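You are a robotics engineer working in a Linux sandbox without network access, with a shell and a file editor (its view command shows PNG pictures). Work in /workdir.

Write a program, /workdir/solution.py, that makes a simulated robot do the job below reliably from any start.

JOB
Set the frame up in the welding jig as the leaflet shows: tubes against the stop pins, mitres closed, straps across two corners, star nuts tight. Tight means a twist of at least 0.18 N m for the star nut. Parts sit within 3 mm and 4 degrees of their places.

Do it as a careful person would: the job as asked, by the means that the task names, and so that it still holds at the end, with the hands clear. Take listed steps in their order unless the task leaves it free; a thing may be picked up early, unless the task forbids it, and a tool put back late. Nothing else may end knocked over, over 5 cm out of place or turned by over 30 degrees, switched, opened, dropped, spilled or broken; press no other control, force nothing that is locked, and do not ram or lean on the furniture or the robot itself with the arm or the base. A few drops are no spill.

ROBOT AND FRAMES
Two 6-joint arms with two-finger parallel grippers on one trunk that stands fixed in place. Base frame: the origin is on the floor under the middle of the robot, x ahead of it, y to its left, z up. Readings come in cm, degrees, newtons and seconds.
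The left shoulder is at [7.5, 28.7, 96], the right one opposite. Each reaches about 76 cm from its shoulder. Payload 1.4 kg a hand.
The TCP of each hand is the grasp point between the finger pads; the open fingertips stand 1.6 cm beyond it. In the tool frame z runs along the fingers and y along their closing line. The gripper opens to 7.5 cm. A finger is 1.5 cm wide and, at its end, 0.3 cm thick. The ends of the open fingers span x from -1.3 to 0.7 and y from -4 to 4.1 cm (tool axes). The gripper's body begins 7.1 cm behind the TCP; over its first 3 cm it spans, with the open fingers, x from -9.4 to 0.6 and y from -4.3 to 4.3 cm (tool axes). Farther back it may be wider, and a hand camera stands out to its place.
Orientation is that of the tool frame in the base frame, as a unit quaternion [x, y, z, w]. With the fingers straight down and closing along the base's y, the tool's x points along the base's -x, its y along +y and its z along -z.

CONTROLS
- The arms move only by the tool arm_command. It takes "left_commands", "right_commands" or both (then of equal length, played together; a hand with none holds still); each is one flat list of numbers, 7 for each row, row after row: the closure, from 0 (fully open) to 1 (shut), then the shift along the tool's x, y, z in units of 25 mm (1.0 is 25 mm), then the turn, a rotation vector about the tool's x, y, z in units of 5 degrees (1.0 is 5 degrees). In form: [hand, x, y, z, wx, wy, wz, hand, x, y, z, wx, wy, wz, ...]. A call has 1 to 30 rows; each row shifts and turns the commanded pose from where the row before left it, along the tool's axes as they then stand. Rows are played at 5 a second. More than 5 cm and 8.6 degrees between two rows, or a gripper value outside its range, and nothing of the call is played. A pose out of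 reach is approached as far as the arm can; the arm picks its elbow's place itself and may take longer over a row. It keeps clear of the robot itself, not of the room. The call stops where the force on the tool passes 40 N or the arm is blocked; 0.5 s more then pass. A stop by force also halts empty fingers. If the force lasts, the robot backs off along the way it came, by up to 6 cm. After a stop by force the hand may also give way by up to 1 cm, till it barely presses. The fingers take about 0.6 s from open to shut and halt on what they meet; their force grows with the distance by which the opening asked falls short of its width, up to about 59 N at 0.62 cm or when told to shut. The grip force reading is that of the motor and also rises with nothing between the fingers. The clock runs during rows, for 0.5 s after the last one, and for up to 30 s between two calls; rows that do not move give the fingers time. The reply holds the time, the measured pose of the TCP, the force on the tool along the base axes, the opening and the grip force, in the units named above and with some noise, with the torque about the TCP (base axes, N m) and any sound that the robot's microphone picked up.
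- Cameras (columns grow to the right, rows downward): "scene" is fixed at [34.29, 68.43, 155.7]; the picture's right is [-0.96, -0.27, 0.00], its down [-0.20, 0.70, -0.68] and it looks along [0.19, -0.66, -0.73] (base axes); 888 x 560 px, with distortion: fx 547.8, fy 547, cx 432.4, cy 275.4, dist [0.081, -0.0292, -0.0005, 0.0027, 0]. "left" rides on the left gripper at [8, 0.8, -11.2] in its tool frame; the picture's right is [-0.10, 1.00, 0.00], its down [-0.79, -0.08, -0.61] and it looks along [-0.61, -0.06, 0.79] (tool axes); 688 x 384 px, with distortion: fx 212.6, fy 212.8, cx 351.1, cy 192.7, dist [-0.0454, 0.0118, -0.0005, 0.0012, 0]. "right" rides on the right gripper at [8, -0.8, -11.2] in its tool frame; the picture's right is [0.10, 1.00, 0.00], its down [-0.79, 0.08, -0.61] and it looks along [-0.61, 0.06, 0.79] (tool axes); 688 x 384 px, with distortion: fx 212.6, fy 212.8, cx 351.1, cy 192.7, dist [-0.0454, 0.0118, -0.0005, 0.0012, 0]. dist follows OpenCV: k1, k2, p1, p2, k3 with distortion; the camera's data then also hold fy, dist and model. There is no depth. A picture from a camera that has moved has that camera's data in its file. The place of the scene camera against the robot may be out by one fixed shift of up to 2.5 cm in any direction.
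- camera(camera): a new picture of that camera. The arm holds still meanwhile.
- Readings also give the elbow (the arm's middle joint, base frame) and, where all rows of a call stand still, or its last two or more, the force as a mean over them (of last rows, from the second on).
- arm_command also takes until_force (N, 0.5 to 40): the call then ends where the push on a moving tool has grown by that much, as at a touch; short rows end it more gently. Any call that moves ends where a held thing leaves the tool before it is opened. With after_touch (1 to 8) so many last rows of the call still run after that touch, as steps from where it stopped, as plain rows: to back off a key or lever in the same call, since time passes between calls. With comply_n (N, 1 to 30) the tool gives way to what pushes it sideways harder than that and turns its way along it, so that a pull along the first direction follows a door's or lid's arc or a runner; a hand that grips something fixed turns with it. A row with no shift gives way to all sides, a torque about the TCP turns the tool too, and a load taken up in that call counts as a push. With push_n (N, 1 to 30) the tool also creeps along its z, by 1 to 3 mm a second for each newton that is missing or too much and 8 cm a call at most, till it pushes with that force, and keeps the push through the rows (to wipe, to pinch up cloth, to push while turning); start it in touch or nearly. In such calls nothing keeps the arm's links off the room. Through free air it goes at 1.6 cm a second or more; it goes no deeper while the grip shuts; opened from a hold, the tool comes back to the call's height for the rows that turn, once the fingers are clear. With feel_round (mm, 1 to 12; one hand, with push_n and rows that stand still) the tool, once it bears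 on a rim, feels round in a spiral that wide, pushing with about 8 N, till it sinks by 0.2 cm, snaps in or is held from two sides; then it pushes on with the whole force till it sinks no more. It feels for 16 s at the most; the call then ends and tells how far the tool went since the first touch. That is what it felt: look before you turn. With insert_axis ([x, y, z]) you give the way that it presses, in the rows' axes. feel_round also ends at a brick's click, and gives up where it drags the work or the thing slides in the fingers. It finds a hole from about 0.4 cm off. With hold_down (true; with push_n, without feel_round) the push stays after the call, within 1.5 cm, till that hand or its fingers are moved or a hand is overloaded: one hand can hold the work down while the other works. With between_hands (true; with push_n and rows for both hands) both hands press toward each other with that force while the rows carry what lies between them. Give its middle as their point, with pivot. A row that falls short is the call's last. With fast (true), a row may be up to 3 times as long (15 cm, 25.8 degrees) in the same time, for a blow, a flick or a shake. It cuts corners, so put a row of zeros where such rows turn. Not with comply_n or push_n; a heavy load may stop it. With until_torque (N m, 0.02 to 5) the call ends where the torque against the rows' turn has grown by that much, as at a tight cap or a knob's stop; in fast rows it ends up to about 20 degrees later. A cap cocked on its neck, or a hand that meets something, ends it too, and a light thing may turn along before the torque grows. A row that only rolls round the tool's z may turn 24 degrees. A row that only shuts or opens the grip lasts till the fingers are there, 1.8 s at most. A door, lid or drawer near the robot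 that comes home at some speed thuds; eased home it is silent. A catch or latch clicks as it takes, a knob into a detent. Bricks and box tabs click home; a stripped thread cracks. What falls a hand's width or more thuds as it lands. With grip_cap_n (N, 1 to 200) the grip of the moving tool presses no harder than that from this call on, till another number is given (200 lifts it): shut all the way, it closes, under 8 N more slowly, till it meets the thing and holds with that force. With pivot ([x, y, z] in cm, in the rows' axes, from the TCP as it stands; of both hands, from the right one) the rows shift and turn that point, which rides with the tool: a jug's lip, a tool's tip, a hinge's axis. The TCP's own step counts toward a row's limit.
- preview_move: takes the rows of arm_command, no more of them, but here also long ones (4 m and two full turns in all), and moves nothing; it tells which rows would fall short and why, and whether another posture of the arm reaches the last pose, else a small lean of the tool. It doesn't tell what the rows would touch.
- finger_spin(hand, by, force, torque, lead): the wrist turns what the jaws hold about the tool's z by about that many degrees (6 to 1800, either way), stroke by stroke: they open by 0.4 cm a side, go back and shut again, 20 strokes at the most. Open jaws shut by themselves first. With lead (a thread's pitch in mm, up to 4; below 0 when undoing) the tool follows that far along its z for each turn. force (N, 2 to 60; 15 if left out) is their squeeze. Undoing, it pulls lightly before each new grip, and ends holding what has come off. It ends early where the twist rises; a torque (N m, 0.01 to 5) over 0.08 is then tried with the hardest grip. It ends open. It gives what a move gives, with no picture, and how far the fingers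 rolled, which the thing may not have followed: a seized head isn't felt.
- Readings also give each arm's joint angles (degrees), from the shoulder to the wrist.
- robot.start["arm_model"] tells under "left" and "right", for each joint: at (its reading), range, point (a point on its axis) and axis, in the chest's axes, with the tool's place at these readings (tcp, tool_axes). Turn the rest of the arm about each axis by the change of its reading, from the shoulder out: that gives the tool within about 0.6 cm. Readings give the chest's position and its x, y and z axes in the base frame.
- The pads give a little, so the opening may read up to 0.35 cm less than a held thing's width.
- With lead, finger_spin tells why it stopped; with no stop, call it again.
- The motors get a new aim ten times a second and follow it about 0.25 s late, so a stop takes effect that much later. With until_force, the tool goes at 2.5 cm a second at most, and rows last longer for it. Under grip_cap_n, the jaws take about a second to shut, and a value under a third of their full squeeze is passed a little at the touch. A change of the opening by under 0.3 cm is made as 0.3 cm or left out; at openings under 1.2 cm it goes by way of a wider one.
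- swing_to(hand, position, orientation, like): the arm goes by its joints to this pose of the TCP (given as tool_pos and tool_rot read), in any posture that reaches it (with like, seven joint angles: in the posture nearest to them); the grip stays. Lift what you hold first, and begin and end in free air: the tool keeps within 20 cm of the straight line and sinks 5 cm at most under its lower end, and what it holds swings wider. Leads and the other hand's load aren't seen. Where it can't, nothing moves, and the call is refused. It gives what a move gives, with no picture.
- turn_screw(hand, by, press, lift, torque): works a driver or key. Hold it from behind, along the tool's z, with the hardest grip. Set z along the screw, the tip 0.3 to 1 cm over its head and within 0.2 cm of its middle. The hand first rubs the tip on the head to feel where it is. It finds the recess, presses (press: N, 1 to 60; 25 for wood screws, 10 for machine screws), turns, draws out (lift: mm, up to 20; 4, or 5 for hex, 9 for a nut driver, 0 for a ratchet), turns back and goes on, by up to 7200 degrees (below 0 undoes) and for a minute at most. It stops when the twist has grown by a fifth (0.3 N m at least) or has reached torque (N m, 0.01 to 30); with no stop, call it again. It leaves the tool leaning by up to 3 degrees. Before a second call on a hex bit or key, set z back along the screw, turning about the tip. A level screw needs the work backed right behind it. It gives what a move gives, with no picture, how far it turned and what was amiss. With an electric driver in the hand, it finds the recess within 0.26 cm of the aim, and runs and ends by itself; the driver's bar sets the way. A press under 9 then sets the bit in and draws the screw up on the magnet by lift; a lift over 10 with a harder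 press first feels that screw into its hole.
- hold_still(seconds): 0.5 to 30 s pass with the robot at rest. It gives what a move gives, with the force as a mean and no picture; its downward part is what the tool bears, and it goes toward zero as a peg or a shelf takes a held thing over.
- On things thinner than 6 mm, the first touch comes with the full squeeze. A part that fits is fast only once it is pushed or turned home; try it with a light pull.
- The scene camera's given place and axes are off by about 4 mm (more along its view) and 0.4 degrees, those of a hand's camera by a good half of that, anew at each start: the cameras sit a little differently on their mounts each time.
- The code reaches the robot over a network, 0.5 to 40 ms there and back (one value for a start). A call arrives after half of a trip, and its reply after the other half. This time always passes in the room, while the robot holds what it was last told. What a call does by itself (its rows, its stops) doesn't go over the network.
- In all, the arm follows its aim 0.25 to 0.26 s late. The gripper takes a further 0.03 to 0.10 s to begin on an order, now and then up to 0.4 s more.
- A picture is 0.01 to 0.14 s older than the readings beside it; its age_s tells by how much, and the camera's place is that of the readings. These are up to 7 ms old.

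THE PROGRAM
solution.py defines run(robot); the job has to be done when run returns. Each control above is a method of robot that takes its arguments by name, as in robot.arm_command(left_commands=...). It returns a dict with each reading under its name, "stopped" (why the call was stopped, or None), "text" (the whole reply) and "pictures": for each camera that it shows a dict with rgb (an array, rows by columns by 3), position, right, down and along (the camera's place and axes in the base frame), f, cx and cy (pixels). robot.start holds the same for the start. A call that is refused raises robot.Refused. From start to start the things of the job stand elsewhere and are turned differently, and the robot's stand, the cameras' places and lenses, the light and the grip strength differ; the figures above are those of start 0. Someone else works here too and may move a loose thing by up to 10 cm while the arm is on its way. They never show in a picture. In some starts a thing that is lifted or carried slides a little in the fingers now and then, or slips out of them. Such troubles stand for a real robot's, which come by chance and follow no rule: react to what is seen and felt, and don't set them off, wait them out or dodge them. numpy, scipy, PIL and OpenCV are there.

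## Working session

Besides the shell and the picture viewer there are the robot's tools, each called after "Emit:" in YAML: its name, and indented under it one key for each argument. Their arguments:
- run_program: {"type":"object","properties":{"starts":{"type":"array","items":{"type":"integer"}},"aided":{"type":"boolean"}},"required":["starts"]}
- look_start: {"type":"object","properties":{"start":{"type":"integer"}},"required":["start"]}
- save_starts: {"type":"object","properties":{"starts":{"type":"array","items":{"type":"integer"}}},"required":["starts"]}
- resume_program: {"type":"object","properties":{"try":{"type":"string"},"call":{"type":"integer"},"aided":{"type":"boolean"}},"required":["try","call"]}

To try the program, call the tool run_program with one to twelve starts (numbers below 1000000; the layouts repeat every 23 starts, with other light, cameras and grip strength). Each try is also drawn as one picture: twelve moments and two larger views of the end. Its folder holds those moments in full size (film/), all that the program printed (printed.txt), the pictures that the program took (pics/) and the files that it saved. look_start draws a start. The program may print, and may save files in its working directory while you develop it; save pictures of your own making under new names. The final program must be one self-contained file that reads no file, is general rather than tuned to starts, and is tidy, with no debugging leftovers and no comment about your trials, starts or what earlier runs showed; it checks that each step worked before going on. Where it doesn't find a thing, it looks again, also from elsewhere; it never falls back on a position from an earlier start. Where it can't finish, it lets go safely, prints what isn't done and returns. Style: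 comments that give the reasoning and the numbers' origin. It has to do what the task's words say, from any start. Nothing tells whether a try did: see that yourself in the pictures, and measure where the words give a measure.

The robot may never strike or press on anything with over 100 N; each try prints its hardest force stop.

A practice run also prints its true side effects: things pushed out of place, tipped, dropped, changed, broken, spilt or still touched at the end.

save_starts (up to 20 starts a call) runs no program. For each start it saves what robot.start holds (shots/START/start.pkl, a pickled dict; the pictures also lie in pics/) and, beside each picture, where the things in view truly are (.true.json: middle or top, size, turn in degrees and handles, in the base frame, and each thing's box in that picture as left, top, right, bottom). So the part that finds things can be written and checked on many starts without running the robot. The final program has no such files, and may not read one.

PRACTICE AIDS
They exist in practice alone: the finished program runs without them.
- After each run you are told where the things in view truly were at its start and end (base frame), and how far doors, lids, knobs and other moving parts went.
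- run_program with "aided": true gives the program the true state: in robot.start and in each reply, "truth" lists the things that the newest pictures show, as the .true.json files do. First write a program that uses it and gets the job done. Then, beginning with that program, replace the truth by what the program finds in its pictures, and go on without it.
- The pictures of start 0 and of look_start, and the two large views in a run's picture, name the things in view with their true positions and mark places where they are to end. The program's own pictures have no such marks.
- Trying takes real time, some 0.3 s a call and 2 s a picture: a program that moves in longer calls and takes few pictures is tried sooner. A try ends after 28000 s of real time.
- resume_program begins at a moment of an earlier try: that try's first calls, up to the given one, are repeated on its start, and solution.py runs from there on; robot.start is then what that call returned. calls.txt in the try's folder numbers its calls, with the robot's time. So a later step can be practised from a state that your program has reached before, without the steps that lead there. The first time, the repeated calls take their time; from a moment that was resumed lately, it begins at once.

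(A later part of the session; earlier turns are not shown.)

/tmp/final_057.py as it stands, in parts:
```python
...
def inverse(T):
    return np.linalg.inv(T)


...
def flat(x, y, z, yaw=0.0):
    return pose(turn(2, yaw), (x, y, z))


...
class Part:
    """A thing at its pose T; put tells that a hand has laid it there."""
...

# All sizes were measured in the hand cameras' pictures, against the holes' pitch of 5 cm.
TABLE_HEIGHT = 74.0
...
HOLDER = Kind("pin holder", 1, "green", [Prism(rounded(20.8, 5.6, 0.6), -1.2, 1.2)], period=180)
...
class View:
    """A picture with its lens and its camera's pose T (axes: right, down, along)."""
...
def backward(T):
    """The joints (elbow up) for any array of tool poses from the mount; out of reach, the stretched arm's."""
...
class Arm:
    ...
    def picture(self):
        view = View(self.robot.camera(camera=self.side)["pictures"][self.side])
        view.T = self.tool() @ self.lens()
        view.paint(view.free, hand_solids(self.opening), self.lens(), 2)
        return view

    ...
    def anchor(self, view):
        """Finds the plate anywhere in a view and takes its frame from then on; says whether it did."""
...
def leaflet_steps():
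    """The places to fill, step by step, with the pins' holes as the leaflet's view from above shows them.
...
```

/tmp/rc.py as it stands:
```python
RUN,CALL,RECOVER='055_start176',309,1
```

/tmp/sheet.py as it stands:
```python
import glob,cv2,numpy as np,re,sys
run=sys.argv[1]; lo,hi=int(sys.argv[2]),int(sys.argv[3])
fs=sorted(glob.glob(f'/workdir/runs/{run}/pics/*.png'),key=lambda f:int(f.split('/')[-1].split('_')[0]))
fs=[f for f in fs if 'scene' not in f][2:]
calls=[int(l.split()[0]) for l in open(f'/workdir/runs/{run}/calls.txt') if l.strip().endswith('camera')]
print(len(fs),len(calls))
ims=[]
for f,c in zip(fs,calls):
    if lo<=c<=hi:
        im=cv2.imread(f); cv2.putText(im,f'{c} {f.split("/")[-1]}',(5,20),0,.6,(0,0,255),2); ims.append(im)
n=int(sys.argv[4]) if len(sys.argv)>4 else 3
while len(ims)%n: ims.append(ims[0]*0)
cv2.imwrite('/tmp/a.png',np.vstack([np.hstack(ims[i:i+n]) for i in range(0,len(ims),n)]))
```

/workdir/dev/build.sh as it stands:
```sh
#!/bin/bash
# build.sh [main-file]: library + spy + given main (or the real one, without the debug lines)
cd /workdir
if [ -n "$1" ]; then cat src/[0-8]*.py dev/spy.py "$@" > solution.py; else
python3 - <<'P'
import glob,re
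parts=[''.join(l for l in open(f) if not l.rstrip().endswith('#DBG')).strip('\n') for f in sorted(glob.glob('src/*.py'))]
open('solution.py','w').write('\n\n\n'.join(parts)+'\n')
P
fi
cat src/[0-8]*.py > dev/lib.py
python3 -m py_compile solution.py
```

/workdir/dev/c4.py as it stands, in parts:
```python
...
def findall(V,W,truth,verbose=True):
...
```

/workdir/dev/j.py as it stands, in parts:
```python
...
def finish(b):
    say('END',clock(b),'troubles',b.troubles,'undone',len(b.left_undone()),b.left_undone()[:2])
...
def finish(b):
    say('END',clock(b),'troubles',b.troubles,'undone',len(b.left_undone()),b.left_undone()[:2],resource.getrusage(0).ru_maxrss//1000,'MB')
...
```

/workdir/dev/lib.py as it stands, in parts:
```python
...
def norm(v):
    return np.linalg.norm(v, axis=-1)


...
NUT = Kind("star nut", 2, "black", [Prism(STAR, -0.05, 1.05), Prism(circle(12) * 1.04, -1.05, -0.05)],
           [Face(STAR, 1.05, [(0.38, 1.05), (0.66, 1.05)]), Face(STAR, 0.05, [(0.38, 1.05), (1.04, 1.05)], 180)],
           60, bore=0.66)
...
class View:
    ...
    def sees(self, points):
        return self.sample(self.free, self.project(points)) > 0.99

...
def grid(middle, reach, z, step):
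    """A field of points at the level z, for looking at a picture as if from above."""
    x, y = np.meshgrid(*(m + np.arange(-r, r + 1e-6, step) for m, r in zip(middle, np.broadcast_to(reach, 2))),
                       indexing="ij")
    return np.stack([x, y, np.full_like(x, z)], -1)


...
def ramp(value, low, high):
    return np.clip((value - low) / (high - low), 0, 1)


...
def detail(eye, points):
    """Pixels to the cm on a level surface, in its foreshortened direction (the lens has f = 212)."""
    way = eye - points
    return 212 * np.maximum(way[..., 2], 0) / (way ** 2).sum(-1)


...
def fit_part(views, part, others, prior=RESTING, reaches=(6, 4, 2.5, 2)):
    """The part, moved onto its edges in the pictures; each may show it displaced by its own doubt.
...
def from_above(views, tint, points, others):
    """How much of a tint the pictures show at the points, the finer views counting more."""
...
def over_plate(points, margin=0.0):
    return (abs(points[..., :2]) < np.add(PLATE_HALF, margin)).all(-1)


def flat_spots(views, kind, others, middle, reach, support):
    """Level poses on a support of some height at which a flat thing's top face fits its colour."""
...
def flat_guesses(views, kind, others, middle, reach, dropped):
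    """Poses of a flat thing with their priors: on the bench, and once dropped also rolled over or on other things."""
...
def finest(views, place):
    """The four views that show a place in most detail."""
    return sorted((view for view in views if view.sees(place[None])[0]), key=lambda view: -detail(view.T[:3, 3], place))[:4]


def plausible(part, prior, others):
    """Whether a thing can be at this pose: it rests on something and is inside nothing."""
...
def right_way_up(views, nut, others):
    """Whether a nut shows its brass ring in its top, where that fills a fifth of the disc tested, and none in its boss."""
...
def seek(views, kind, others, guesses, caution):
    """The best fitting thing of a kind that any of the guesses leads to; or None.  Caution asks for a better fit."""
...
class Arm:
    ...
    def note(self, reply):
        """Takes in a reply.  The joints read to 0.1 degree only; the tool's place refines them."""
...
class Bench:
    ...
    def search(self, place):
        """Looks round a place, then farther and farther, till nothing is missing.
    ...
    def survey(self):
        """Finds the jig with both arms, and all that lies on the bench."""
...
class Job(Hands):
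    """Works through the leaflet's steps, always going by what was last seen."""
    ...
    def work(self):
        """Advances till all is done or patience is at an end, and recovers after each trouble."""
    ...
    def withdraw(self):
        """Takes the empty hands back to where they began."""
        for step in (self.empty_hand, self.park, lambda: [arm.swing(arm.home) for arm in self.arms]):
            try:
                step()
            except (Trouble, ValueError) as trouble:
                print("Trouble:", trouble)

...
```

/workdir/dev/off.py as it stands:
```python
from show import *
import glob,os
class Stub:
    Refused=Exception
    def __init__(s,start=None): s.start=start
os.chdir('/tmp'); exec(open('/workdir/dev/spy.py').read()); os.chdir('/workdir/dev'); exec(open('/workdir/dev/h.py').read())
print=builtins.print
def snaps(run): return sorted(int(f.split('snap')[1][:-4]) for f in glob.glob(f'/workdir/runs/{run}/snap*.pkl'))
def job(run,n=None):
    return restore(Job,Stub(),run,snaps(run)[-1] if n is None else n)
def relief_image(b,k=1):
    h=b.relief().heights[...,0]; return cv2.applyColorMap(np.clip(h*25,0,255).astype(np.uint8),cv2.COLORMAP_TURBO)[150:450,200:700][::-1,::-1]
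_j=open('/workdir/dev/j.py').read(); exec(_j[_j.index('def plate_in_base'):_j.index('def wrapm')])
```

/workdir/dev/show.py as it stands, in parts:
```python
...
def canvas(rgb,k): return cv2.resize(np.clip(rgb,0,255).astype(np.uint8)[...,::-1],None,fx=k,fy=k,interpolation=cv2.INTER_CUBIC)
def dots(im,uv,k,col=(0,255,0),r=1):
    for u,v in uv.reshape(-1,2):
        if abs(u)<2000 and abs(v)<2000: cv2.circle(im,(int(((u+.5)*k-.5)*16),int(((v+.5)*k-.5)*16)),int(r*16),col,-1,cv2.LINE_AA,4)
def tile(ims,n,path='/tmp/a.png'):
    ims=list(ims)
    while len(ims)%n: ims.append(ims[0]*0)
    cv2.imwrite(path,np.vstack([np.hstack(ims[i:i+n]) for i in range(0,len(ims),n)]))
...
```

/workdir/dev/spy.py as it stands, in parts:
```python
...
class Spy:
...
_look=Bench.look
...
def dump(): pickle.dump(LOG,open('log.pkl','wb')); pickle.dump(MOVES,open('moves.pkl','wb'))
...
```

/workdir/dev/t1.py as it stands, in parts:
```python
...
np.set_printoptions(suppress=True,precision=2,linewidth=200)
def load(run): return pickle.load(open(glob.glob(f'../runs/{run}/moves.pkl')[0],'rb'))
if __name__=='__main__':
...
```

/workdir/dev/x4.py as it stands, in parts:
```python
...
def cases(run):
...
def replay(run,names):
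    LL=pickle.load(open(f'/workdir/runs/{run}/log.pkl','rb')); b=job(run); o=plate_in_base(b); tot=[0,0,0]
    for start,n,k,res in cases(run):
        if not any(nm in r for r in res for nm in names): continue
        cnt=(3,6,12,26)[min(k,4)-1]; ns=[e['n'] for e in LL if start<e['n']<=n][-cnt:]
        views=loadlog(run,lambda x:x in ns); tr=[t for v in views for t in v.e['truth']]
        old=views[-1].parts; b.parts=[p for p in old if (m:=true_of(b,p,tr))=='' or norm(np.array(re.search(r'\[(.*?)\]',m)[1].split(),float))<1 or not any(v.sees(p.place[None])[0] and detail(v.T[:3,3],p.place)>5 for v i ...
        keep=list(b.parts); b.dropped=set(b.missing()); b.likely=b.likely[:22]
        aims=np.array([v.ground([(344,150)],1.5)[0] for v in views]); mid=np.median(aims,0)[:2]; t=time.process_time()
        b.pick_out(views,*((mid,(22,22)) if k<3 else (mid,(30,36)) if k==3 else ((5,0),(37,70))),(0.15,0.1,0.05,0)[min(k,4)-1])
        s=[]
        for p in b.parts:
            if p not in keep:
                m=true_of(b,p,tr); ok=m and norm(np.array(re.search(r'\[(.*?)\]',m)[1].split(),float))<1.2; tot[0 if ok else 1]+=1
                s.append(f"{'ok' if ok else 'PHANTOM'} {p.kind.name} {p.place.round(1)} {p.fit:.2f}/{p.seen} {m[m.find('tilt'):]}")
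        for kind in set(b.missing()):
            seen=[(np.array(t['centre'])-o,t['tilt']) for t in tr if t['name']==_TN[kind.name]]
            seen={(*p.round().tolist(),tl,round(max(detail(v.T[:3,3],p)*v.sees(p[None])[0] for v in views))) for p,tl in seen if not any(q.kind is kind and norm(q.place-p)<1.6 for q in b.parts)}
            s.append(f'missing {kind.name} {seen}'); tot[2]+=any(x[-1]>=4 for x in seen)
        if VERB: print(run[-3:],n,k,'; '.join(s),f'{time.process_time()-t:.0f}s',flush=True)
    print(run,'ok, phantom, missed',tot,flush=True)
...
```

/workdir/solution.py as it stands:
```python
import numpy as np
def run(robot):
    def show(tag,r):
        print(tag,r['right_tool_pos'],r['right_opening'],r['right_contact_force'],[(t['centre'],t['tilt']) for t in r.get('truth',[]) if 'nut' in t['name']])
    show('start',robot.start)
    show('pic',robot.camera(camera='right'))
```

```bash
cd /workdir && cp /tmp/final_057.py solution.py; for r in 050_start128:635:45 054_start166:397:75 052_start134:605:30; do IFS=: read run n a <<<"$r"; echo == $run; grep -B7 -A$a "\[$n\] seen" runs/$run/dbg.txt | cut -c1-130 | grep -v "inspect\|seat\|above"; done
```

```text
== 050_start128
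       true-belief [-0.01  0.   -0.03] tilt 90 vs 90
       true-belief [ 0.13 -0.09 -0.19] tilt 7 vs 0
   [633] peck tip [-0.07 -0.02  0.52] rot [-0.05  0.09 -0.04] F [-0.7 -0.5  0.1] M [ 0.   -0.05  0.  ] open 3.71 
   [635] seen tip [-0.11  0.01  0.39] rot [-0.22  0.34  0.13] F [-0.2  0.1  0.9] M [ 0.02  0.   -0.02] open 3.71 
       true-belief [ 0.06 -0.01 -0.11] tilt 7 vs 0
   [638] peck tip [0.08 0.11 0.52] rot [-0.18 -0.21  0.26] F [-1.4 -1.   0.3] M [-0.05  0.    0.02] open 3.71 
   [640] seen tip [0.07 0.02 0.55] rot [-0.47 -0.21  0.29] F [0.9 2.1 1.6] M [ 0.    0.05 -0.01] open 3.71 
       true-belief [ 0.1  -0.03 -0.12] tilt 6 vs 0
   [645] peck tip [ 0.21 -0.13  0.53] rot [-0.83 -0.39  0.39] F [-0.8 -1.1  0.2] M [-0.01 -0.02  0.02] open 3.71 
   [647] seen tip [ 0.24 -0.23  0.54] rot [-1.04 -0.49  0.5 ] F [1.2 1.3 2. ] M [ 0.01  0.04 -0.02] open 3.71 
       true-belief [ 0.05  0.02 -0.11] tilt 7 vs 0
   [654] peck tip [ 0.37 -0.03  0.55] rot [-0.14 -0.35  0.36] F [-1.1 -0.1  0.2] M [-0.02  0.    0.05] open 3.71 
   [655] rub tip [0.01 0.02 0.43] rot [ 0.43  0.04 -0.39] F [-1.2  1.   2.6] M [0.03 0.   0.01] open 3.71 
   [657] seen tip [-0.08 -0.05  0.33] rot [-0.48  0.32  0.17] F [-1.7  0.6  1.7] M [ 0.03 -0.04  0.  ] open 3.71 
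       true-belief [ 0.   -0.07 -0.13] tilt 6 vs 0
   [663] peck tip [0.01 0.15 0.3 ] rot [-0.44  0.27  0.67] F [ 0.5 -2.1 -0.5] M [-0.05  0.14 -0.08] open 3.67 
   [665] seen tip [-0.02  0.02  0.27] rot [-0.51  0.28  0.33] F [0.  0.7 0.9] M [ 0.08  0.16 -0.01] open 3.67 
       true-belief [ 0.04 -0.05 -0.24] tilt 0 vs 0
   [674] peck tip [-0.29  0.    0.52] rot [-0.17 -0.41  0.14] F [-0.8  0.4  0.9] M [ 0.03 -0.03 -0.01] open 3.67 
   [676] seen tip [0.   0.01 0.16] rot [-0.   -0.15  0.37] F [-2.7 -1.3 -0.5] M [-0.05 -0.02  0.01] open 3.63 
   sight star nut [ 0.01 -0.03  0.   -0.   -0.    5.99] 0.01 0.49 0.46 60
LEG [680 1424s cpu211] R star nut p-35 t0 [-14.61 -37.13   1.05] lean35 j15 r2.2 [ 2.5  -7.5   7.38] lean35 j9 r1.4 right star nut
   sight star nut [-0.07 -0.13  0.    0.    0.   -3.14] 0.02 0.56 0.52 60
   at grip [ 0.12 -0.02  0.02 -0.11 -0.16  0.11]
   gripped [ 0.1  -0.01  0.02 -0.11 -0.12  0.12] 3.63 53.7
   lifted [-0.03 -0.   -0.29  0.04 -0.12 -0.01]
       true-belief [ 0.08  0.04 -0.03] tilt 1 vs 0
Trouble: INJ star nut row 4/27 z3
RECOVER [688 1442s cpu211]
   found star nut [-10.43 -31.56   1.05] [ 0. -0.  1.] 0.68
   picked out; missing [] [698 1456s cpu219]
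   FOUND star nut [-10.43 -31.56   1.05] [-0.  0.  1.] 0.68 true-belief [ 0.03 -0.04 -0.05] tilt 0 vs 0
LEG [698 1456s cpu219] L star nut p-10 t0 [-10.43 -31.56   1.05] lean10 j6 r2.2 [ 2.5  -7.5   7.38] lean10 j13 r1.4 right star nut
== 054_start166
   gripped [ 0.14  0.03  0.1   0.01 -0.21 -0.29] 3.65 55.2
   lifted [ 0.01  0.09 -0.13 -0.22  0.35  0.06]
   [395] peck tip [ 0.04 -0.1   0.27] rot [-0.17 -0.04 -0.06] F [-1.6 -4.1 -1.3] M [ 0.13  0.01 -0.02] open 3.65 
   [397] seen tip [ 0.   -0.02  0.31] rot [ 0.02 -0.17 -0.1 ] F [-0.5 -0.8  0.4] M [-0.06  0.09 -0.01] open 3.65 
   [404] peck tip [-0.01 -0.03  0.63] rot [-0.08  0.01  0.12] F [-1.1 -2.3 -0.9] M [-0.02  0.03  0.  ] open 3.65 
   [405] rub tip [-0.08  0.01  0.31] rot [-0.23  0.15  0.08] F [1.7 5.3 1.2] M [-0.11  0.2  -0.04] open 3.65 
   [407] seen tip [-0.02 -0.02  0.32] rot [-0.37 -0.23  0.06] F [-1.7 -3.9 -1.4] M [ 0.09 -0.02 -0.02] open 3.65 
   [413] peck tip [0.01 0.12 0.72] rot [ 0.1  -0.26 -0.06] F [-1.  -4.1  0.2] M [ 0.01  0.02 -0.01] open 3.65 
   [414] rub tip [ 0.   -0.04  0.22] rot [-0.32  0.07 -0.05] F [-1.5 -3.3  0.8] M [0.1  0.   0.01] open 3.65 
   [416] seen tip [ 0.03 -0.04  0.26] rot [-0.34 -0.32  0.16] F [-2.1 -5.8  0.2] M [ 0.1  -0.02 -0.01] open 3.65 
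   [421] peck tip [ 0.29 -0.05  0.7 ] rot [-0.31 -0.45 -0.07] F [1.1 3.8 2.4] M [-0.03  0.07  0.  ] open 3.65 
   [422] rub tip [ 0.06 -0.1   0.28] rot [-0.48  0.48 -0.11] F [-4.1 -5.2  0.5] M [ 0.18 -0.32  0.05] open 3.65 
   [424] seen tip [-0.   -0.03  0.29] rot [-0.4   0.26  0.22] F [-2.5 -4.5 -0.6] M [ 0.05 -0.05  0.05] open 3.65 
   [431] peck tip [-0.03  0.02  0.36] rot [-0.47 -0.22  0.03] F [-1.5 -0.8  0.1] M [0.03 0.1  0.02] open 3.65 
   [433] seen tip [-0.01 -0.01  0.33] rot [-0.41 -0.55  0.47] F [1.3 4.8 1.2] M [-0.35  0.25 -0.05] open 3.65 
   [438] peck tip [-0.16  0.18  0.71] rot [ 0.62 -0.33  0.03] F [1.4 4.7 0.7] M [-0.05  0.03  0.01] open 3.65 
   [439] rub tip [-0.16  0.07  0.28] rot [-0.11 -0.04  0.22] F [3.  3.8 1.9] M [-0.23  0.17 -0.01] open 3.65 
   [441] seen tip [ 0.02 -0.01  0.3 ] rot [-0.37 -1.04 -0.14] F [ 0.2 -1.2 -0.7] M [ 0.18 -0.22  0.03] open 3.65 
   [446] peck tip [ 0.13 -0.1   0.45] rot [ 0.55 -0.26  0.12] F [ 1.1  7.  -0.8] M [-0.54 -0.16 -0.04] open 3.65 
   [448] seen tip [-0.  -0.   0.3] rot [ 0.12 -0.   -0.02] F [ 0.   1.5 -0.7] M [ 0.05 -0.08  0.  ] open 3.65 
Trouble: the star nut does not go in
RECOVER [450 744s cpu49]
   [457] low tip [-0.06 -0.18  0.34] rot [-0.32  0.19  0.04] F [-0.9 -2.2  1.1] M [ 0.01 -0.02  0.01] open 3.65 
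   sight star nut [ 0.05 -0.09  0.   -0.   -0.    0.86] 0.0 0.58 0.55 60
   review stop pin [-7.5  -7.53  3.8 ] [-0.   -0.01 -0.   -0.   -0.   -0.  ] 0.76 42
   review stop pin [-7.49  7.52  3.8 ] [-0.03  0.02 -0.    0.   -0.   -0.  ] 0.78 94
   review stop pin [ 2.49 12.52  3.8 ] [ 0.04  0.02 -0.   -0.    0.    0.  ] 0.68 89
   review stop pin [-2.51 12.49  3.8 ] [ 0.01  0.04  0.   -0.    0.    0.  ] 0.78 92
   review short tube [ 0.14 10.26  3.6 ] [-0.01  0.    0.   -0.   -0.   -0.01] 0.82 78
   review long tube [-5.25  0.14  3.61] [-0.01  0.03  0.    0.    0.    0.01] 0.87 194
   review long tube [5.39 0.   3.61] [ 0.02  0.06  0.    0.   -0.    0.03] 0.85 131
   review strap [-2.49  7.48  5.1 ] [-0.    0.01  0.   -0.    0.    0.11] 0.79 154
   review star nut [ 2.48 -7.45  7.38] [ 0.04 -0.08 -0.    0.    0.   -2.5 ] 0.68 60
   review star nut [-13.14  -5.83   1.05] [-0.03 -0.   -0.    0.   -0.   -2.55] 0.67 60
   picked out; missing [] [472 788s cpu51]
LEG [472 788s cpu51] L star nut p0 t0 [-13.17  -5.83   1.05] lean0 j17 r1.0 [-2.5   7.5   7.38] lean0 j24 r1.4 left star nut
   sight star nut [ 0.07  0.09  0.   -0.    0.    0.46] 0.01 0.55 0.51 60
   at grip [ 0.04  0.05 -0.06 -0.04  0.06  0.01]
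   gripped [ 0.02 -0.02 -0.04 -0.07 -0.08 -0.03] 3.65 54.8
   lifted [-0.13  0.07 -0.04 -0.03 -0.04 -0.29]
   [486] peck tip [-0.03 -0.06  0.12] rot [-0.   -0.04  0.01] F [ 2.   0.4 -1.5] M [-0.03  0.06 -0.03] open 3.65 
   [488] seen tip [-0.06 -0.03  0.08] rot [-0.16  0.11 -0.17] F [-2.2  0.   1.1] M [ 0.02 -0.01  0.02] open 3.65 
   sight star nut [ 0.07  0.04 -0.   -0.    0.    1.58] -0.0 0.59 0.55 60
TIGHTEN [492 819s cpu51]
   stroke left 168.0 0.0
   nut [-2.51  7.51  7.41] 0.79 0.6
   turned [ 0.04  0.07 -0.07 -0.07  0.07  0.37] [-0.15 -0.01  0.04]
   turned [-0.02  0.01 -0.07 -0.2   0.13  0.51] [-0.01 -0.01  0.03]
   turned [ 0.02  0.08  0.01 -0.1   0.18  0.61] [-0.01 -0.04 -0.02]
   turned [-0.   -0.    0.01 -0.31  0.12  0.65] [ 0.02 -0.1   0.03]
   turned [-0.01  0.04  0.01 -0.25  0.01  0.46] [0.02 0.26 0.03]
   turned [ 0.01 -0.    0.01  0.07  0.04  0.82] [ 0.03 -0.59  0.  ]
   turned [ 0.    0.05  0.05 -0.11 -0.2   0.19] [0.11 0.19 0.01]
== 052_start134
       true-belief [ 0.09  0.06 -0.17] tilt 45 vs 47
       true-belief [-0.06 -0.12 -0.18] tilt 1 vs 1
   [603] peck tip [ 0.12 -0.    0.44] rot [-0.03 -0.15  0.12] F [-2.   0.  -0.1] M [-0.01 -0.05  0.  ] open 3.67 
   [605] seen tip [0.09 0.01 0.36] rot [-0.13 -0.36 -0.15] F [-2.6  1.   1.4] M [ 0.04  0.   -0.02] open 3.67 
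       true-belief [ 0.   -0.13 -0.14] tilt 2 vs 0
   [609] peck tip [-0.03  0.    0.36] rot [-0.02 -0.26  0.02] F [-1.  -0.4 -0.1] M [ 0.   -0.02  0.01] open 3.67 
   [611] seen tip [0.08 0.02 0.32] rot [-0.11 -0.25  0.06] F [-0.3  1.2  0.9] M [ 0.03 -0.01 -0.03] open 3.67 
       true-belief [-0.   -0.17 -0.13] tilt 2 vs 1
   [617] peck tip [0.03 0.02 0.34] rot [ 0.02 -0.16  0.15] F [-0.9 -0.5 -1.1] M [0.01 0.01 0.  ] open 3.67 
   [619] seen tip [0.08 0.1  0.32] rot [-0.17 -0.04  0.17] F [-1.   0.8  1.4] M [ 0.07  0.04 -0.01] open 3.67 
       true-belief [-0.02 -0.01 -0.16] tilt 1 vs 0
   [624] peck tip [0.22 0.   0.43] rot [-0.08  0.17  0.01] F [-1.3  0.9  0.5] M [-0.01  0.02  0.02] open 3.67 
   [626] seen tip [0.03 0.02 0.09] rot [-0.25  0.39  0.33] F [0.3 0.2 0.3] M [0.1  0.1  0.01] open 3.67 
   sight star nut [-0.07 -0.05  0.   -0.   -0.    1.45] 0.0 0.54 0.53 60
TIGHTEN [630 1135s cpu120]
   stroke left 168.0 0.0
   nut [-2.5   7.51  7.37] 0.75 0.6
   turned [-0.01  0.01 -0.02 -0.11  0.11  0.49] [ 0.   -0.01  0.02]
   turned [0.02 0.09 0.12 0.   0.18 0.48] [ 0.02  0.08 -0.02]
   turned [ 0.02  0.16 -0.05  0.01  0.22  0.48] [ 0.02 -0.08 -0.02]
   turned [ 0.    0.16 -0.04 -0.24  0.08  0.46] [0.11 0.23 0.03]
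   turned [ 0.    0.11  0.03 -0.22  0.12  0.38] [0.03 0.19 0.  ]
   turned [-0.03  0.05  0.02 -0.31  0.13  0.31] [ 0.03  0.03 -0.01]
   turned [ 0.02  0.16  0.04 -0.23 -0.01  0.55] [-0.01  0.15  0.02]
   turned [ 0.02  0.16  0.1  -0.4   0.27  0.66] [ 0.06 -0.04  0.04]
```

Emit:
save_starts:
  starts: [207]

```text
shots/207: start.pkl, pics/000_scene.true.json, pics/000_right.true.json, pics/000_left.true.json
```

```bash
cd /workdir && cat > dev/jf.py <<'P'
def run(robot):
    r=Spy(robot); now=robot.start
    r.start=pickle.load(open(f'/workdir/shots/{START}/start.pkl','rb')); b=Job(r); r.n=CALL; r.reply=now
    for a in b.arms: a.note(now)
    b.dropped=set()
    try:
        b.survey(); b.dropped={NUT}
        b.work(); b.withdraw(); finish(b)
    finally: dump()
P
echo "START,CALL,PATIENCE=207,423,2" > /tmp/rc.py; dev/build.sh dev/h.py dev/j.py /tmp/rc.py dev/jf.py
```

```text
(no output)
```

Emit:
resume_program:
  try: "057_start207"
  call: 423
  aided: true

```text
start 207: the program crashed; ended at 747 s after 16 calls; force stops 0; side effects: none; picture: runs/060_start207/film.png
truly, at the start (base frame, cm): red stop pin middle [66.7, -14.1, 76.2], turned -127.0 degrees; red stop pin middle [57.0, -28.5, 76.7], turned -88.0 degrees; red stop pin middle [57.2, -33.7, 76.7], turned -88.0 degrees; red stop pin middle [57.3, -38.9, 76.7], turned -88.0 degrees; long mitred tube middle [65.0, 29.0, 75.0], turned -100.0 degrees; long mitred tube middle [56.6, 32.1, 75.0], turned -87.0 degrees; short mitred tube middle [47.5, 34.6, 75.0], turned 63.0 degrees; short mitred tube middle [37.7, 22.4, 75.0], turned -64.0 degrees; corner strap middle [41.4, -21.3, 74.5], turned 174.0 degrees; corner strap middle [49.4, -19.0, 74.5], turned -93.0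 degrees; star nut middle [37.6, -34.6, 75.0], turned 10.0 degrees; star nut middle [49.3, -28.7, 75.0], turned 119.0 degrees; stop pin holder middle [57.1, -31.1, 75.2], turned -88.0 degrees
truly, at the end (base frame, cm): red stop pin middle [53.5, 13.0, 76.8], turned -70.0 degrees; red stop pin middle [43.5, 8.0, 76.8], turned -58.0 degrees; red stop pin middle [43.5, -7.0, 76.8], turned 32.0 degrees; red stop pin middle [48.5, 13.0, 76.8], turned -14.0 degrees; long mitred tube middle [56.3, 0.5, 77.6], turned 90.0 degrees; long mitred tube middle [45.8, 0.6, 77.6], turned -90.0 degrees; short mitred tube middle [50.9, -9.7, 77.6], turned 0.0 degrees; short mitred tube middle [51.0, 10.8, 77.6], turned 180.0 degrees; corner strap middle [53.5, -7.0, 79.1], turned -135.0 degrees; corner strap middle [48.5, 8.0, 79.1], turned -135.0 degrees; star nut middle [53.5, -7.0, 81.4], turned -144.0 degrees; star nut middle [49.4, 2.2, 78.1], turned -26.0 degrees; stop pin holder middle [57.0, -31.1, 75.2], turned -89.0 degrees
Traceback (most recent call last):
  File "solution.py", line 2387, in run
    b.survey(); b.dropped={NUT}
    ~~~~~~~~^^
  File "solution.py", line 2348, in g
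    r=f(self,*a,**k)
  File "solution.py", line 1636, in survey
    self.find_jig(arm)
    ~~~~~~~~~~~~~^^^^^
  File "solution.py", line 1556, in find_jig
    raise Trouble("the jig's plate was not found")
<run_path>.Trouble: the jig's plate was not found
```

```bash
cd /workdir && cp /tmp/final_057.py solution.py && cat > dev/rp.py <<'P'
# offline replay of the pictures of a run without logs
from off import *
import json,glob,pickle,lib
lib.print=lambda *a:None
def pictures(run):
    fs=sorted(glob.glob(f'/workdir/runs/{run}/pics/*.png'),key=lambda f:int(f.split('/')[-1].split('_')[0]))
    fs=[f for f in fs if 'scene' not in f][2:]
    calls=[int(l.split()[0]) for l in open(f'/workdir/runs/{run}/calls.txt') if l.strip().endswith('camera')]
    return list(zip(calls,fs))
class Rob:
    Refused=Exception
    def __init__(s,start): s.start=start
    def camera(s,camera): return {'pictures':{camera:s.pic}}
def replay(run,start,parts,keep):
    r=Rob(pickle.load(open(f'/workdir/shots/{start}/start.pkl','rb'))); b=Job(r); out={}
    for n,f in pictures(run):
        if n>45 and not keep(n): continue
        pic=json.load(open(f[:-3]+'json')); pic['rgb']=cv2.imread(f)[...,::-1].copy(); r.pic=pic
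        a=b.arms['right' in f]; q=backward(inverse(a.mount)@View(pic).T@inverse(a.camera)); a.slack=np.clip((q-a.q)/.2,-1,1); a.q=q; a.opening=7.5
        if a.base is a.mount: a.anchor(a.picture()); continue
        if n>45: b.parts=list(parts)
        v=lib._look(b,a) if hasattr(lib,'_look') else _look(b,a); v.n=n; v.e={'holes':getattr(v,'holes',0)}; out[n]=v
    return b,out
from off import _look
P
cat > dev/rp1.py <<'P'
from rp import *
j=leaflet_steps(); parts=[Part(p.kind,p.T) for s in j[:-1] for p in s]+[Part(NUT,j[-1][1].T),Part(HOLDER,flat(6.1,-31.6,1.2,-88))]
b,V=replay('057_start207',207,parts,lambda n:424<n<1000)
print([(n,v.e['holes']) for n,v in V.items() if n>45][:60])
keep={n:dict(T=v.T,doubt=v.doubt,tool=v.tool) for n,v in V.items()}
for v in V.values(): v.tints={k:x.astype(np.float32) for k,x in v.tints.items()}
pickle.dump(({n:v for n,v in V.items() if 45<n<620},[(p.kind.name,p.T) for p in parts]),open('/tmp/v207.pkl','wb'))
P
cd dev && python3 rp1.py
```

```text
bash: 19203 Killed                     python3 rp1.py
```

```bash
cd /workdir/dev && free -m | head -2; nproc; cat > rp1.py <<'P'
from rp import *
j=leaflet_steps(); parts=[Part(p.kind,p.T) for s in j[:-1] for p in s]+[Part(NUT,j[-1][1].T),Part(HOLDER,flat(6.1,-31.6,1.2,-88))]
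b,V=replay('057_start207',207,parts,lambda n:424<n<500)
print([(n,v.e['holes']) for n,v in V.items() if n>45][:60])
true=np.array([-1.6,1.7,4.1])
vs=[v for n,v in V.items() if n>45]
print([(v.n,round(float(detail(v.T[:3,3],true)),1),bool(v.sees(true[None])[0])) for v in vs])
for cnt,caution in ((3,.15),(6,.1),(12,.05),(26,0)):
    views=vs[:cnt]; others=JIG+parts
    G=flat_guesses(views,NUT,others,(-2.5,7.5),(25,25),True)
    print(cnt,len(G),{tuple(T[:3,3].round(1).tolist()) for T,p in G if norm(T[:2,3]-true[:2])<4})
    best=finest(views,true); print([v.n for v in best])
    res=[]
    for T,prior in G:
        if norm(T[:2,3]-true[:2])<3:
            p=fit_part(best,Part(NUT,T),others,prior,(10,7,6,3,3,2,2) if prior is TUMBLED else (6,3,3,2,2)); res.append((p.fit,p.seen,p.place,p.T[:3,2],plausible(p,prior,others),right_way_up(best,p,others)))
    for r in sorted(res,key=lambda r:-r[0])[:4]: print('   ',*r)
    p=seek(views,NUT,others,G,caution); print(p and (p.place,p.T[:3,2],p.fit))
P
python3 rp1.py
```

```text
               total        used        free      shared  buff/cache   available
Mem:            3984         251        3825          13          62        3732
2
[(425, 7), (429, 9), (431, 10), (434, 3), (436, 6), (439, 8), (442, 7), (445, 11), (449, 11), (452, 8), (455, 3), (457, 4), (459, 8), (461, 6), (463, 6), (465, 0), (467, 3), (470, 5), (472, 6), (476, 12), (478, 9), (480, 10), (482, 5), (484, 6), (486, 5), (488, 14), (490, 10), (493, 6), (497, 10), (499, 8)]
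[(425, 9.6, True), (429, 5.8, False), (431, 8.2, True), (434, 10.0, True), (436, 6.0, False), (439, 10.5, True), (442, 7.1, True), (445, 6.6, True), (449, 6.2, True), (452, 8.6, True), (455, 6.9, False), (457, 3.4, True), (459, 2.6, True), (461, 6.2, False), (463, 3.0, True), (465, 1.3, False), (467, 6.8, True), (470, 4.0, False), (472, 3.0, True), (476, 4.1, True), (478, 4.3, False), (480, 1.9, True), (482, 2.7, True), (484, 4.3, False), (486, 1.6, True), (488, 6.5, False), (490, 8.0, False), (493, 8.3, True), (497, 7.3, True), (499, 8.1, True)]
3 348 set()
[425, 431]
None
6 280 {(-1.2, 1.2, 2.4), (-1.8, 4.2, 3.6)}
[439, 434, 425, 431]
    0.5948490576779144 203 [-1.64  1.8   4.21] [-0.08 -0.72  0.69] True True
    0.5940455902224303 203 [-1.64  1.8   4.21] [-0.08 -0.72  0.69] True True
    0.5771875679536455 229 [-1.64  1.8   4.2 ] [-0.08 -0.72  0.69] True True
    0.4092716832326665 155 [-1.35  1.11  4.3 ] [-0.18  0.96 -0.23] True True
(array([-1.65,  1.8 ,  4.25]), array([-0.08, -0.72,  0.69]), np.float64(0.5924813521829494))
12 280 set()
[439, 434, 425, 452]
None
26 280 set()
[439, 434, 425, 452]
None
```

```bash
cd /workdir/dev && cat > rp2.py <<'P'
from rp import *
j=leaflet_steps(); parts=[Part(p.kind,p.T) for s in j[:-1] for p in s]+[Part(NUT,j[-1][1].T),Part(HOLDER,flat(6.1,-31.6,1.2,-88))]
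b,V=replay('057_start207',207,parts,lambda n:424<n<500)
vs=[v for n,v in V.items() if n>45]; others=JIG+parts; ims=[]
for cnt in (3,6,12,26):
    views=vs[:cnt]; kind=NUT
    points = grid((0,0), (16,20), PLATE_TOP + kind.top - kind.bottom, 0.25)
    shown=from_above(views, kind.tint, points, others); near = over_plate(points, 2.5)
    light = from_above(views, "light", points, [])
    shown[near] *= ramp(abs(light - np.median(light[near])), 0.1, 0.35)[near]
    shown -= cv2.morphologyEx(shown, cv2.MORPH_OPEN, np.ones((25, 25)))
    im=np.vstack([ramp(light,3.3,5.5),shown])*255; im=canvas(np.dstack([im]*3),3)
    for T in flat_spots(views,NUT,others,(0,0),(16,20),PLATE_TOP): dots(im,np.array([(T[1,3]+20)*4,(T[0,3]+16)*4+129]),3,(0,0,255),4)
    ims.append(im)
tile(ims,4)
P
python3 rp2.py
```

```text
(no output)
```

View /tmp/a.png

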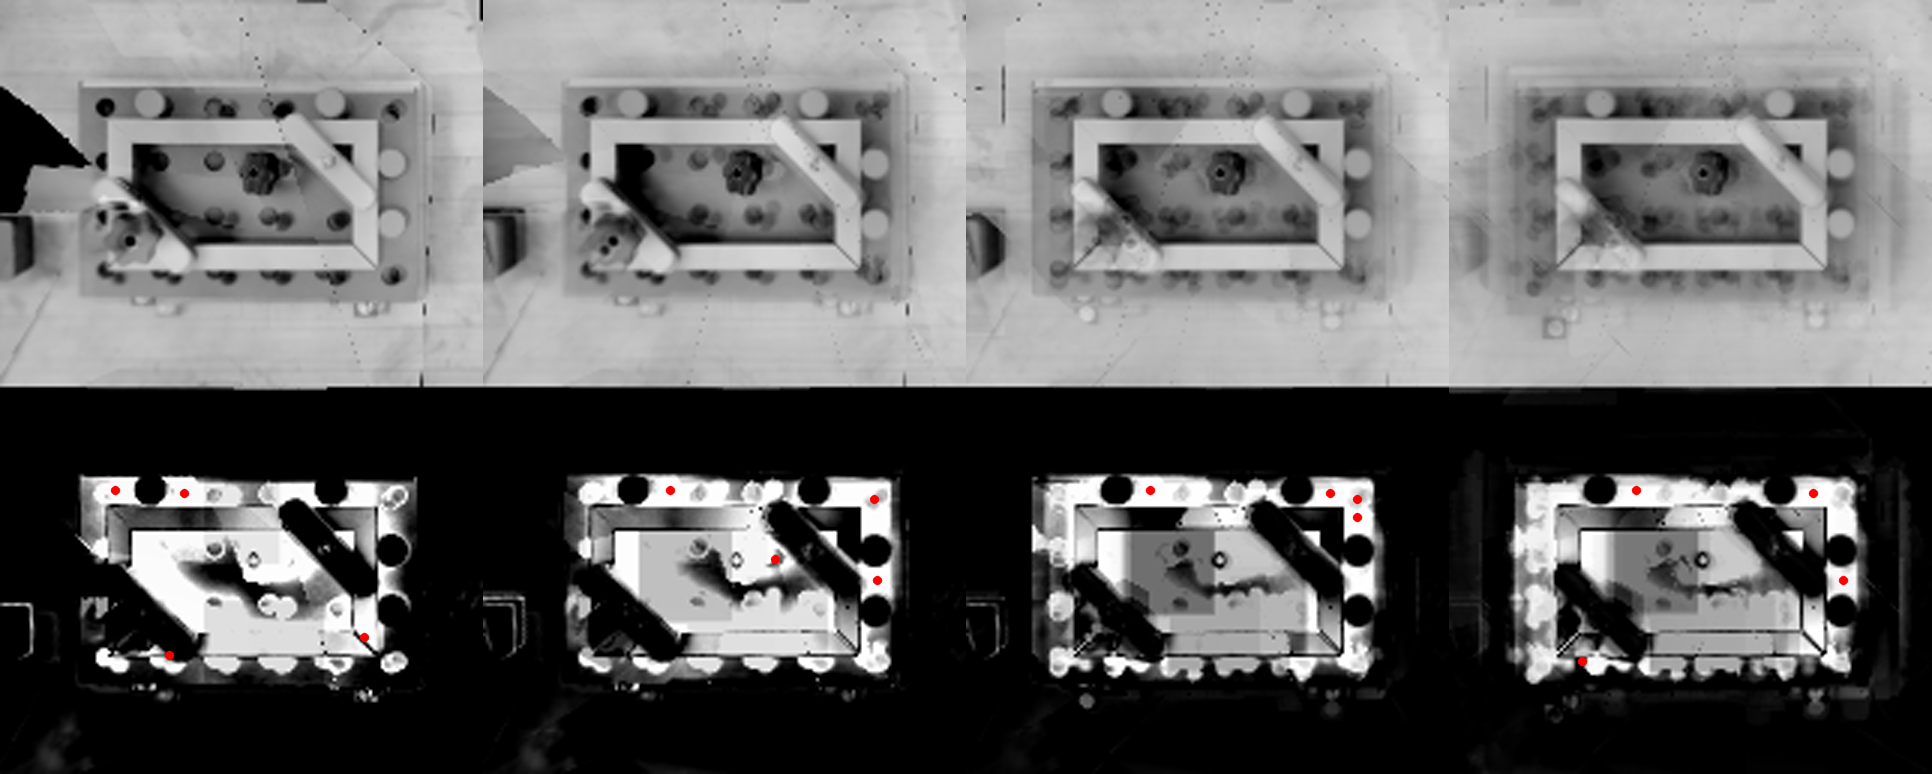

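```bash
cd /workdir/dev && ls -d ../runs/*/log.pkl | tr '\n' ' ' | sed 's#../runs/##g; s#/log.pkl##g'; echo; cat > rp3.py <<'P'
from x4 import *
import glob,os
out=[]
for f in sorted(glob.glob('/workdir/runs/0[4-5]*/log.pkl')):
    run=f.split('/')[3]
    try: cs=[c for c in cases(run) if any('star nut' in r for r in c[3])]
    except Exception as e: continue
    for start,n,k,res in cs:
        for r in res:
            if 'star nut' in r:
                m=re.search(r'FOUND star nut \[(.*?)\]',r)
                if m:
                    p=np.array(m[1].split(),float)
                    if abs(p[0])<12 and abs(p[1])<17 and abs(p[2]-7.2)>0.5: print(run,start,n,k,r[:150])
                else:
                    ps=re.findall(r'\((\S+), (\S+), (\S+), (\S+)\)',r)
                    if any(abs(float(p[0]))<12 and abs(float(p[1]))<17 and not (abs(float(p[2])-7)<.6 and float(p[3])<3) for p in ps): print(run,start,n,k,r[:150])
P
python3 rp3.py
```

```text
004_start0 005_start0 005_start23 008_start7 009_start0 010_start0 011_start0 013_start20 013_start6 013_start8 014_start11 015_start11 016_start11 016_start6 017_start6 018_start6 019_start11 020_start11 021_start11 022_start11 023_start11 024_start11 026_start11 026_start14 027_start11 028_start15 028_start17 028_start9 029_start11 030_start11 031_start11 032_start11 033_start11 034_start11 035_start0 035_start1 035_start17 035_start2 035_start6 035_start8 036_start23 036_start24 036_start26 036_start27 036_start28 036_start29 036_start30 036_start31 036_start32 036_start33 036_start35 036_start36 038_start46 038_start47 038_start48 038_start50 038_start51 038_start55 038_start56 038_start57 039_start58 039_start59 039_start60 039_start61 039_start62 039_start63 039_start64 039_start65 040_start66 040_start67 040_start68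 040_start70 040_start72 040_start75 040_start76 040_start77 043_start100 043_start68 043_start75 043_start76 043_start91 043_start93 043_start98 043_start99 044_start91 045_start100 046_start99 047_start100 048_start101 048_start102 048_start103 048_start114 048_start116 048_start121 048_start122 048_start123 049_start104 049_start105 049_start106 049_start107 049_start108 049_start109 050_start124 050_start125 050_start126 050_start127 050_start128 050_start129 050_start130 050_start131 051_start127 052_start132 052_start133 052_start134 052_start135 052_start147 052_start153 054_start166 054_start167 054_start168 054_start169 054_start170 054_start171 054_start172 054_start173 055_start174 055_start175 055_start176 055_start177 055_start182 055_start183 055_start185 056_start176 060_start207 
040_start76 717 752 3 FOUND star nut [-2.65 -8.44  3.99] [-0.82  0.26 -0.5 ] 0.45 true-belief [ 0.15 15.94  2.61] tilt 0 vs 120
049_start104 390 430 3 FOUND star nut [ 3.2  -7.47  3.37] [-1.   -0.04 -0.01] 0.65 true-belief [ -1.8  -12.33  -2.27] tilt 0 vs 90
049_start105 458 470 1 FOUND star nut [ 2.45 -5.79  2.6 ] [-0.58 -0.11  0.8 ] 0.78 true-belief [ -6.15 -25.11  -1.6 ] tilt 0 vs 36
049_start105 544 556 1 FOUND star nut [-5.34  0.48  5.52] [-0.99  0.17  0.03] 0.94 true-belief [  1.64 -31.38  -4.52] tilt 0 vs 88
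049_start105 560 571 1 FOUND star nut [0.84 7.16 8.91] [-0.79 -0.26  0.55] 0.58 true-belief [ -4.54 -38.06  -7.91] tilt 0 vs 56
049_start105 574 584 1 FOUND star nut [-1.99 -6.53  5.46] [-0.65  0.56  0.51] 0.76 true-belief [ -1.71 -24.37  -4.46] tilt 0 vs 59
049_start106 542 553 1 FOUND star nut [-0.06  7.02  2.94] [-0.37 -0.47  0.8 ] 0.9 true-belief [-11.04   0.88  -1.04] tilt 90 vs 37
049_start106 553 567 1 FOUND star nut [-4.81 -8.97  5.64] [-0.91 -0.22  0.35] 0.9 true-belief [-6.29 16.87 -3.74] tilt 90 vs 70
049_start106 582 593 1 FOUND star nut [-4.18 -8.58  2.88] [-0.78  0.08  0.62] 0.97 true-belief [-6.92 16.48 -0.98] tilt 90 vs 51
049_start106 636 649 1 FOUND star nut [5.21 2.14 5.36] [-1.    0.06  0.  ] 1.0 true-belief [-16.31   5.76  -3.46] tilt 90 vs 90
049_start106 649 664 1 FOUND star nut [-7.77 12.96  4.01] [-0.85 -0.11  0.51] 0.58 true-belief [-3.33 -5.06 -2.11] tilt 90 vs 60
049_start108 712 721 1 FOUND star nut [  0.04 -12.81   2.5 ] [-0.86 -0.12  0.49] 0.72 true-belief [2.46 5.31 4.9 ] tilt 0 vs 60
049_start109 620 630 1 FOUND star nut [3.4 6.5 4. ] [-0.87 -0.04  0.49] 0.99 true-belief [-5.9  1.   3.4] tilt 0 vs 61
049_start109 630 645 1 FOUND star nut [ 3.3  -2.58  3.82] [-0.99 -0.02  0.11] 0.81 true-belief [-5.8  10.08  3.58] tilt 0 vs 84
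049_start109 678 692 1 FOUND star nut [7.5  6.11 5.69] [-0.83  0.53  0.17] 1.0 true-belief [-10.     1.39   1.71] tilt 0 vs 80
049_start109 694 703 1 FOUND star nut [ 3.27 -1.06  4.9 ] [-1.   -0.05 -0.02] 0.94 true-belief [-5.77  8.56  2.5 ] tilt 0 vs 91
050_start125 1078 1104 2 FOUND star nut [  0.37 -16.76   3.64] [0.17 0.24 0.96] 0.54 true-belief [2.13 9.26 3.76] tilt 0 vs 17
050_start128 424 436 1 MISSING star nut {(-15.0, -37.0, 1.0, 0), (-0.0, -0.0, 4.0, 90)}
050_start128 424 445 2 MISSING star nut {(-15.0, -37.0, 1.0, 0), (-0.0, -0.0, 4.0, 90)}
050_start128 424 460 3 MISSING star nut {(-15.0, -37.0, 1.0, 0), (-0.0, -0.0, 4.0, 90)}
050_start128 424 489 4 MISSING star nut {(-15.0, -37.0, 1.0, 0), (-0.0, -0.0, 4.0, 90)}
050_start128 424 496 5 MISSING star nut {(-15.0, -37.0, 1.0, 0), (-0.0, -0.0, 4.0, 90)}
050_start128 424 504 6 MISSING star nut {(-15.0, -37.0, 1.0, 0), (-0.0, -0.0, 4.0, 90)}
050_start128 424 520 7 MISSING star nut {(-15.0, -37.0, 1.0, 0), (-0.0, -0.0, 4.0, 90)}
050_start128 424 550 8 MISSING star nut {(-15.0, -37.0, 1.0, 0), (-0.0, -0.0, 4.0, 90)}
050_start128 550 559 1 MISSING star nut {(-15.0, -37.0, 1.0, 0), (-0.0, -0.0, 4.0, 90)}
050_start128 550 567 2 MISSING star nut {(-15.0, -37.0, 1.0, 0), (-0.0, -0.0, 4.0, 90)}
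050_start128 550 579 3 MISSING star nut {(-15.0, -37.0, 1.0, 0), (-0.0, -0.0, 4.0, 90)}
050_start128 550 610 4 MISSING star nut {(-15.0, -37.0, 1.0, 0), (-0.0, -0.0, 4.0, 90)}
050_start128 550 618 5 FOUND star nut [-0.17 -0.24  4.6 ] [-0.99  0.12 -0.01] 0.64 true-belief [ 0.07  0.04 -0.1 ] tilt 90 vs 90
052_start132 422 433 1 FOUND star nut [ 3.75 -9.61  5.65] [-0.  0.  1.] 0.59 true-belief [-0.05  0.11  0.05] tilt 5 vs 0
055_start174 562 572 1 FOUND star nut [-2.52  7.57  7.99] [ 0. -0.  1.] 0.54 true-belief [ 0.02 -0.07 -0.59] tilt 0 vs 0
```

```bash
cd /workdir && python3 - <<'P'
L=[l.split() for l in open('runs/057_start207/calls.txt')]
# stretches of calls with many moves between pictures
prev=None
s=''.join('c' if l[3]=='camera' else 'm' for l in L)
import re
for m in re.finditer(r'cm{4,}c',s):
    if m.start()>420: print(m.start()+1,m.end(),L[m.start()][1],end='; ')
print(len(s), s[-60:])
P
python3 /tmp/sheet.py 057_start207 2066 2079 3; cp /tmp/a.png /tmp/b.png
```

```text
499 504 965.9; 552 557 1120.4; 634 639 1368.6; 676 681 1500.0; 743 748 1710.5; 804 810 1904.6; 819 826 1959.3; 829 837 1975.1; 841 846 1990.2; 865 870 2066.7; 971 976 2404.1; 1031 1036 2567.1; 1044 1049 2613.8; 1055 1060 2647.0; 1096 1101 2769.8; 1159 1164 2944.8; 1180 1185 3026.8; 1222 1228 3148.5; 1252 1257 3249.4; 1294 1299 3383.4; 1301 1306 3407.6; 1315 1320 3453.4; 1357 1363 3581.7; 1479 1485 3948.4; 1494 1499 4006.3; 1509 1514 4056.5; 1611 1616 4400.9; 1639 1644 4487.3; 1679 1684 4622.5; 1692 1697 4670.4; 1742 1747 4824.7; 1808 1813 5023.7; 1872 1877 5233.9; 1931 1936 5405.9; 1956 1961 5501.9; 1996 2001 5614.9; 2065 2070 5819.1; 2079 mcmcmcmcmcmcmmcmcmcmmcmcmcmcmcmmcmcmmcmcmmcmmcmmmmcmmcmmmmmm
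774 774
```

View /tmp/b.png

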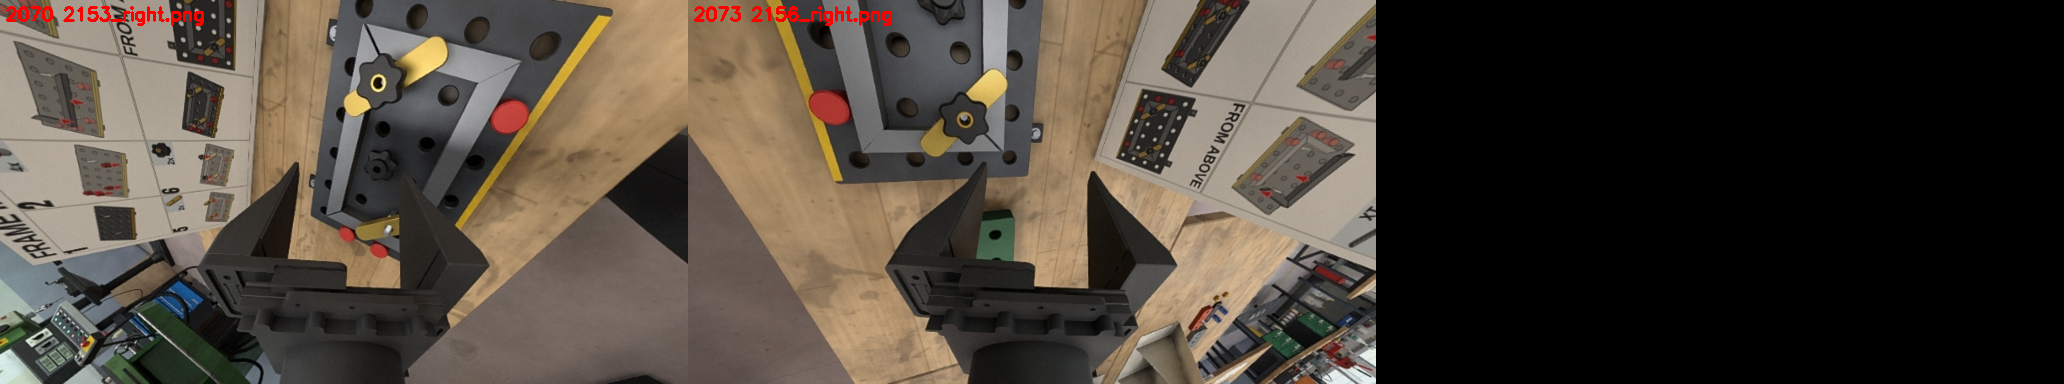

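```bash
cd /workdir && python3 /tmp/sheet.py 057_start207 812 852 3; awk '$1>=817 && $1<=850' runs/057_start207/calls.txt | tr '\n' ';'
```

```text
774 774
817 1958.6 s arm_command;818 1959.3 s arm_command;819 1959.3 s camera;820 1960.6 s arm_command;821 1962.3 s arm_command;822 1963.4 s arm_command;823 1964.7 s arm_command;824 1965.7 s arm_command;825 1967.4 s arm_command;826 1967.4 s camera;827 1974.0 s arm_command;828 1975.1 s arm_command;829 1975.1 s camera;830 1976.5 s arm_command;831 1977.6 s arm_command;832 1978.7 s arm_command;833 1979.8 s arm_command;834 1981.1 s arm_command;835 1985.1 s arm_command;836 1986.4 s arm_command;837 1986.4 s camera;838 1987.5 s arm_command;839 1988.5 s arm_command;840 1990.2 s arm_command;841 1990.2 s camera;842 1991.3 s arm_command;843 1992.2 s arm_command;844 1994.1 s arm_command;845 1998.1 s arm_command;846 1998.1 s camera;847 2004.6 s arm_command;848 2011.2 s arm_command;849 2012.6 s arm_command;850 2012.6 s camera;
```

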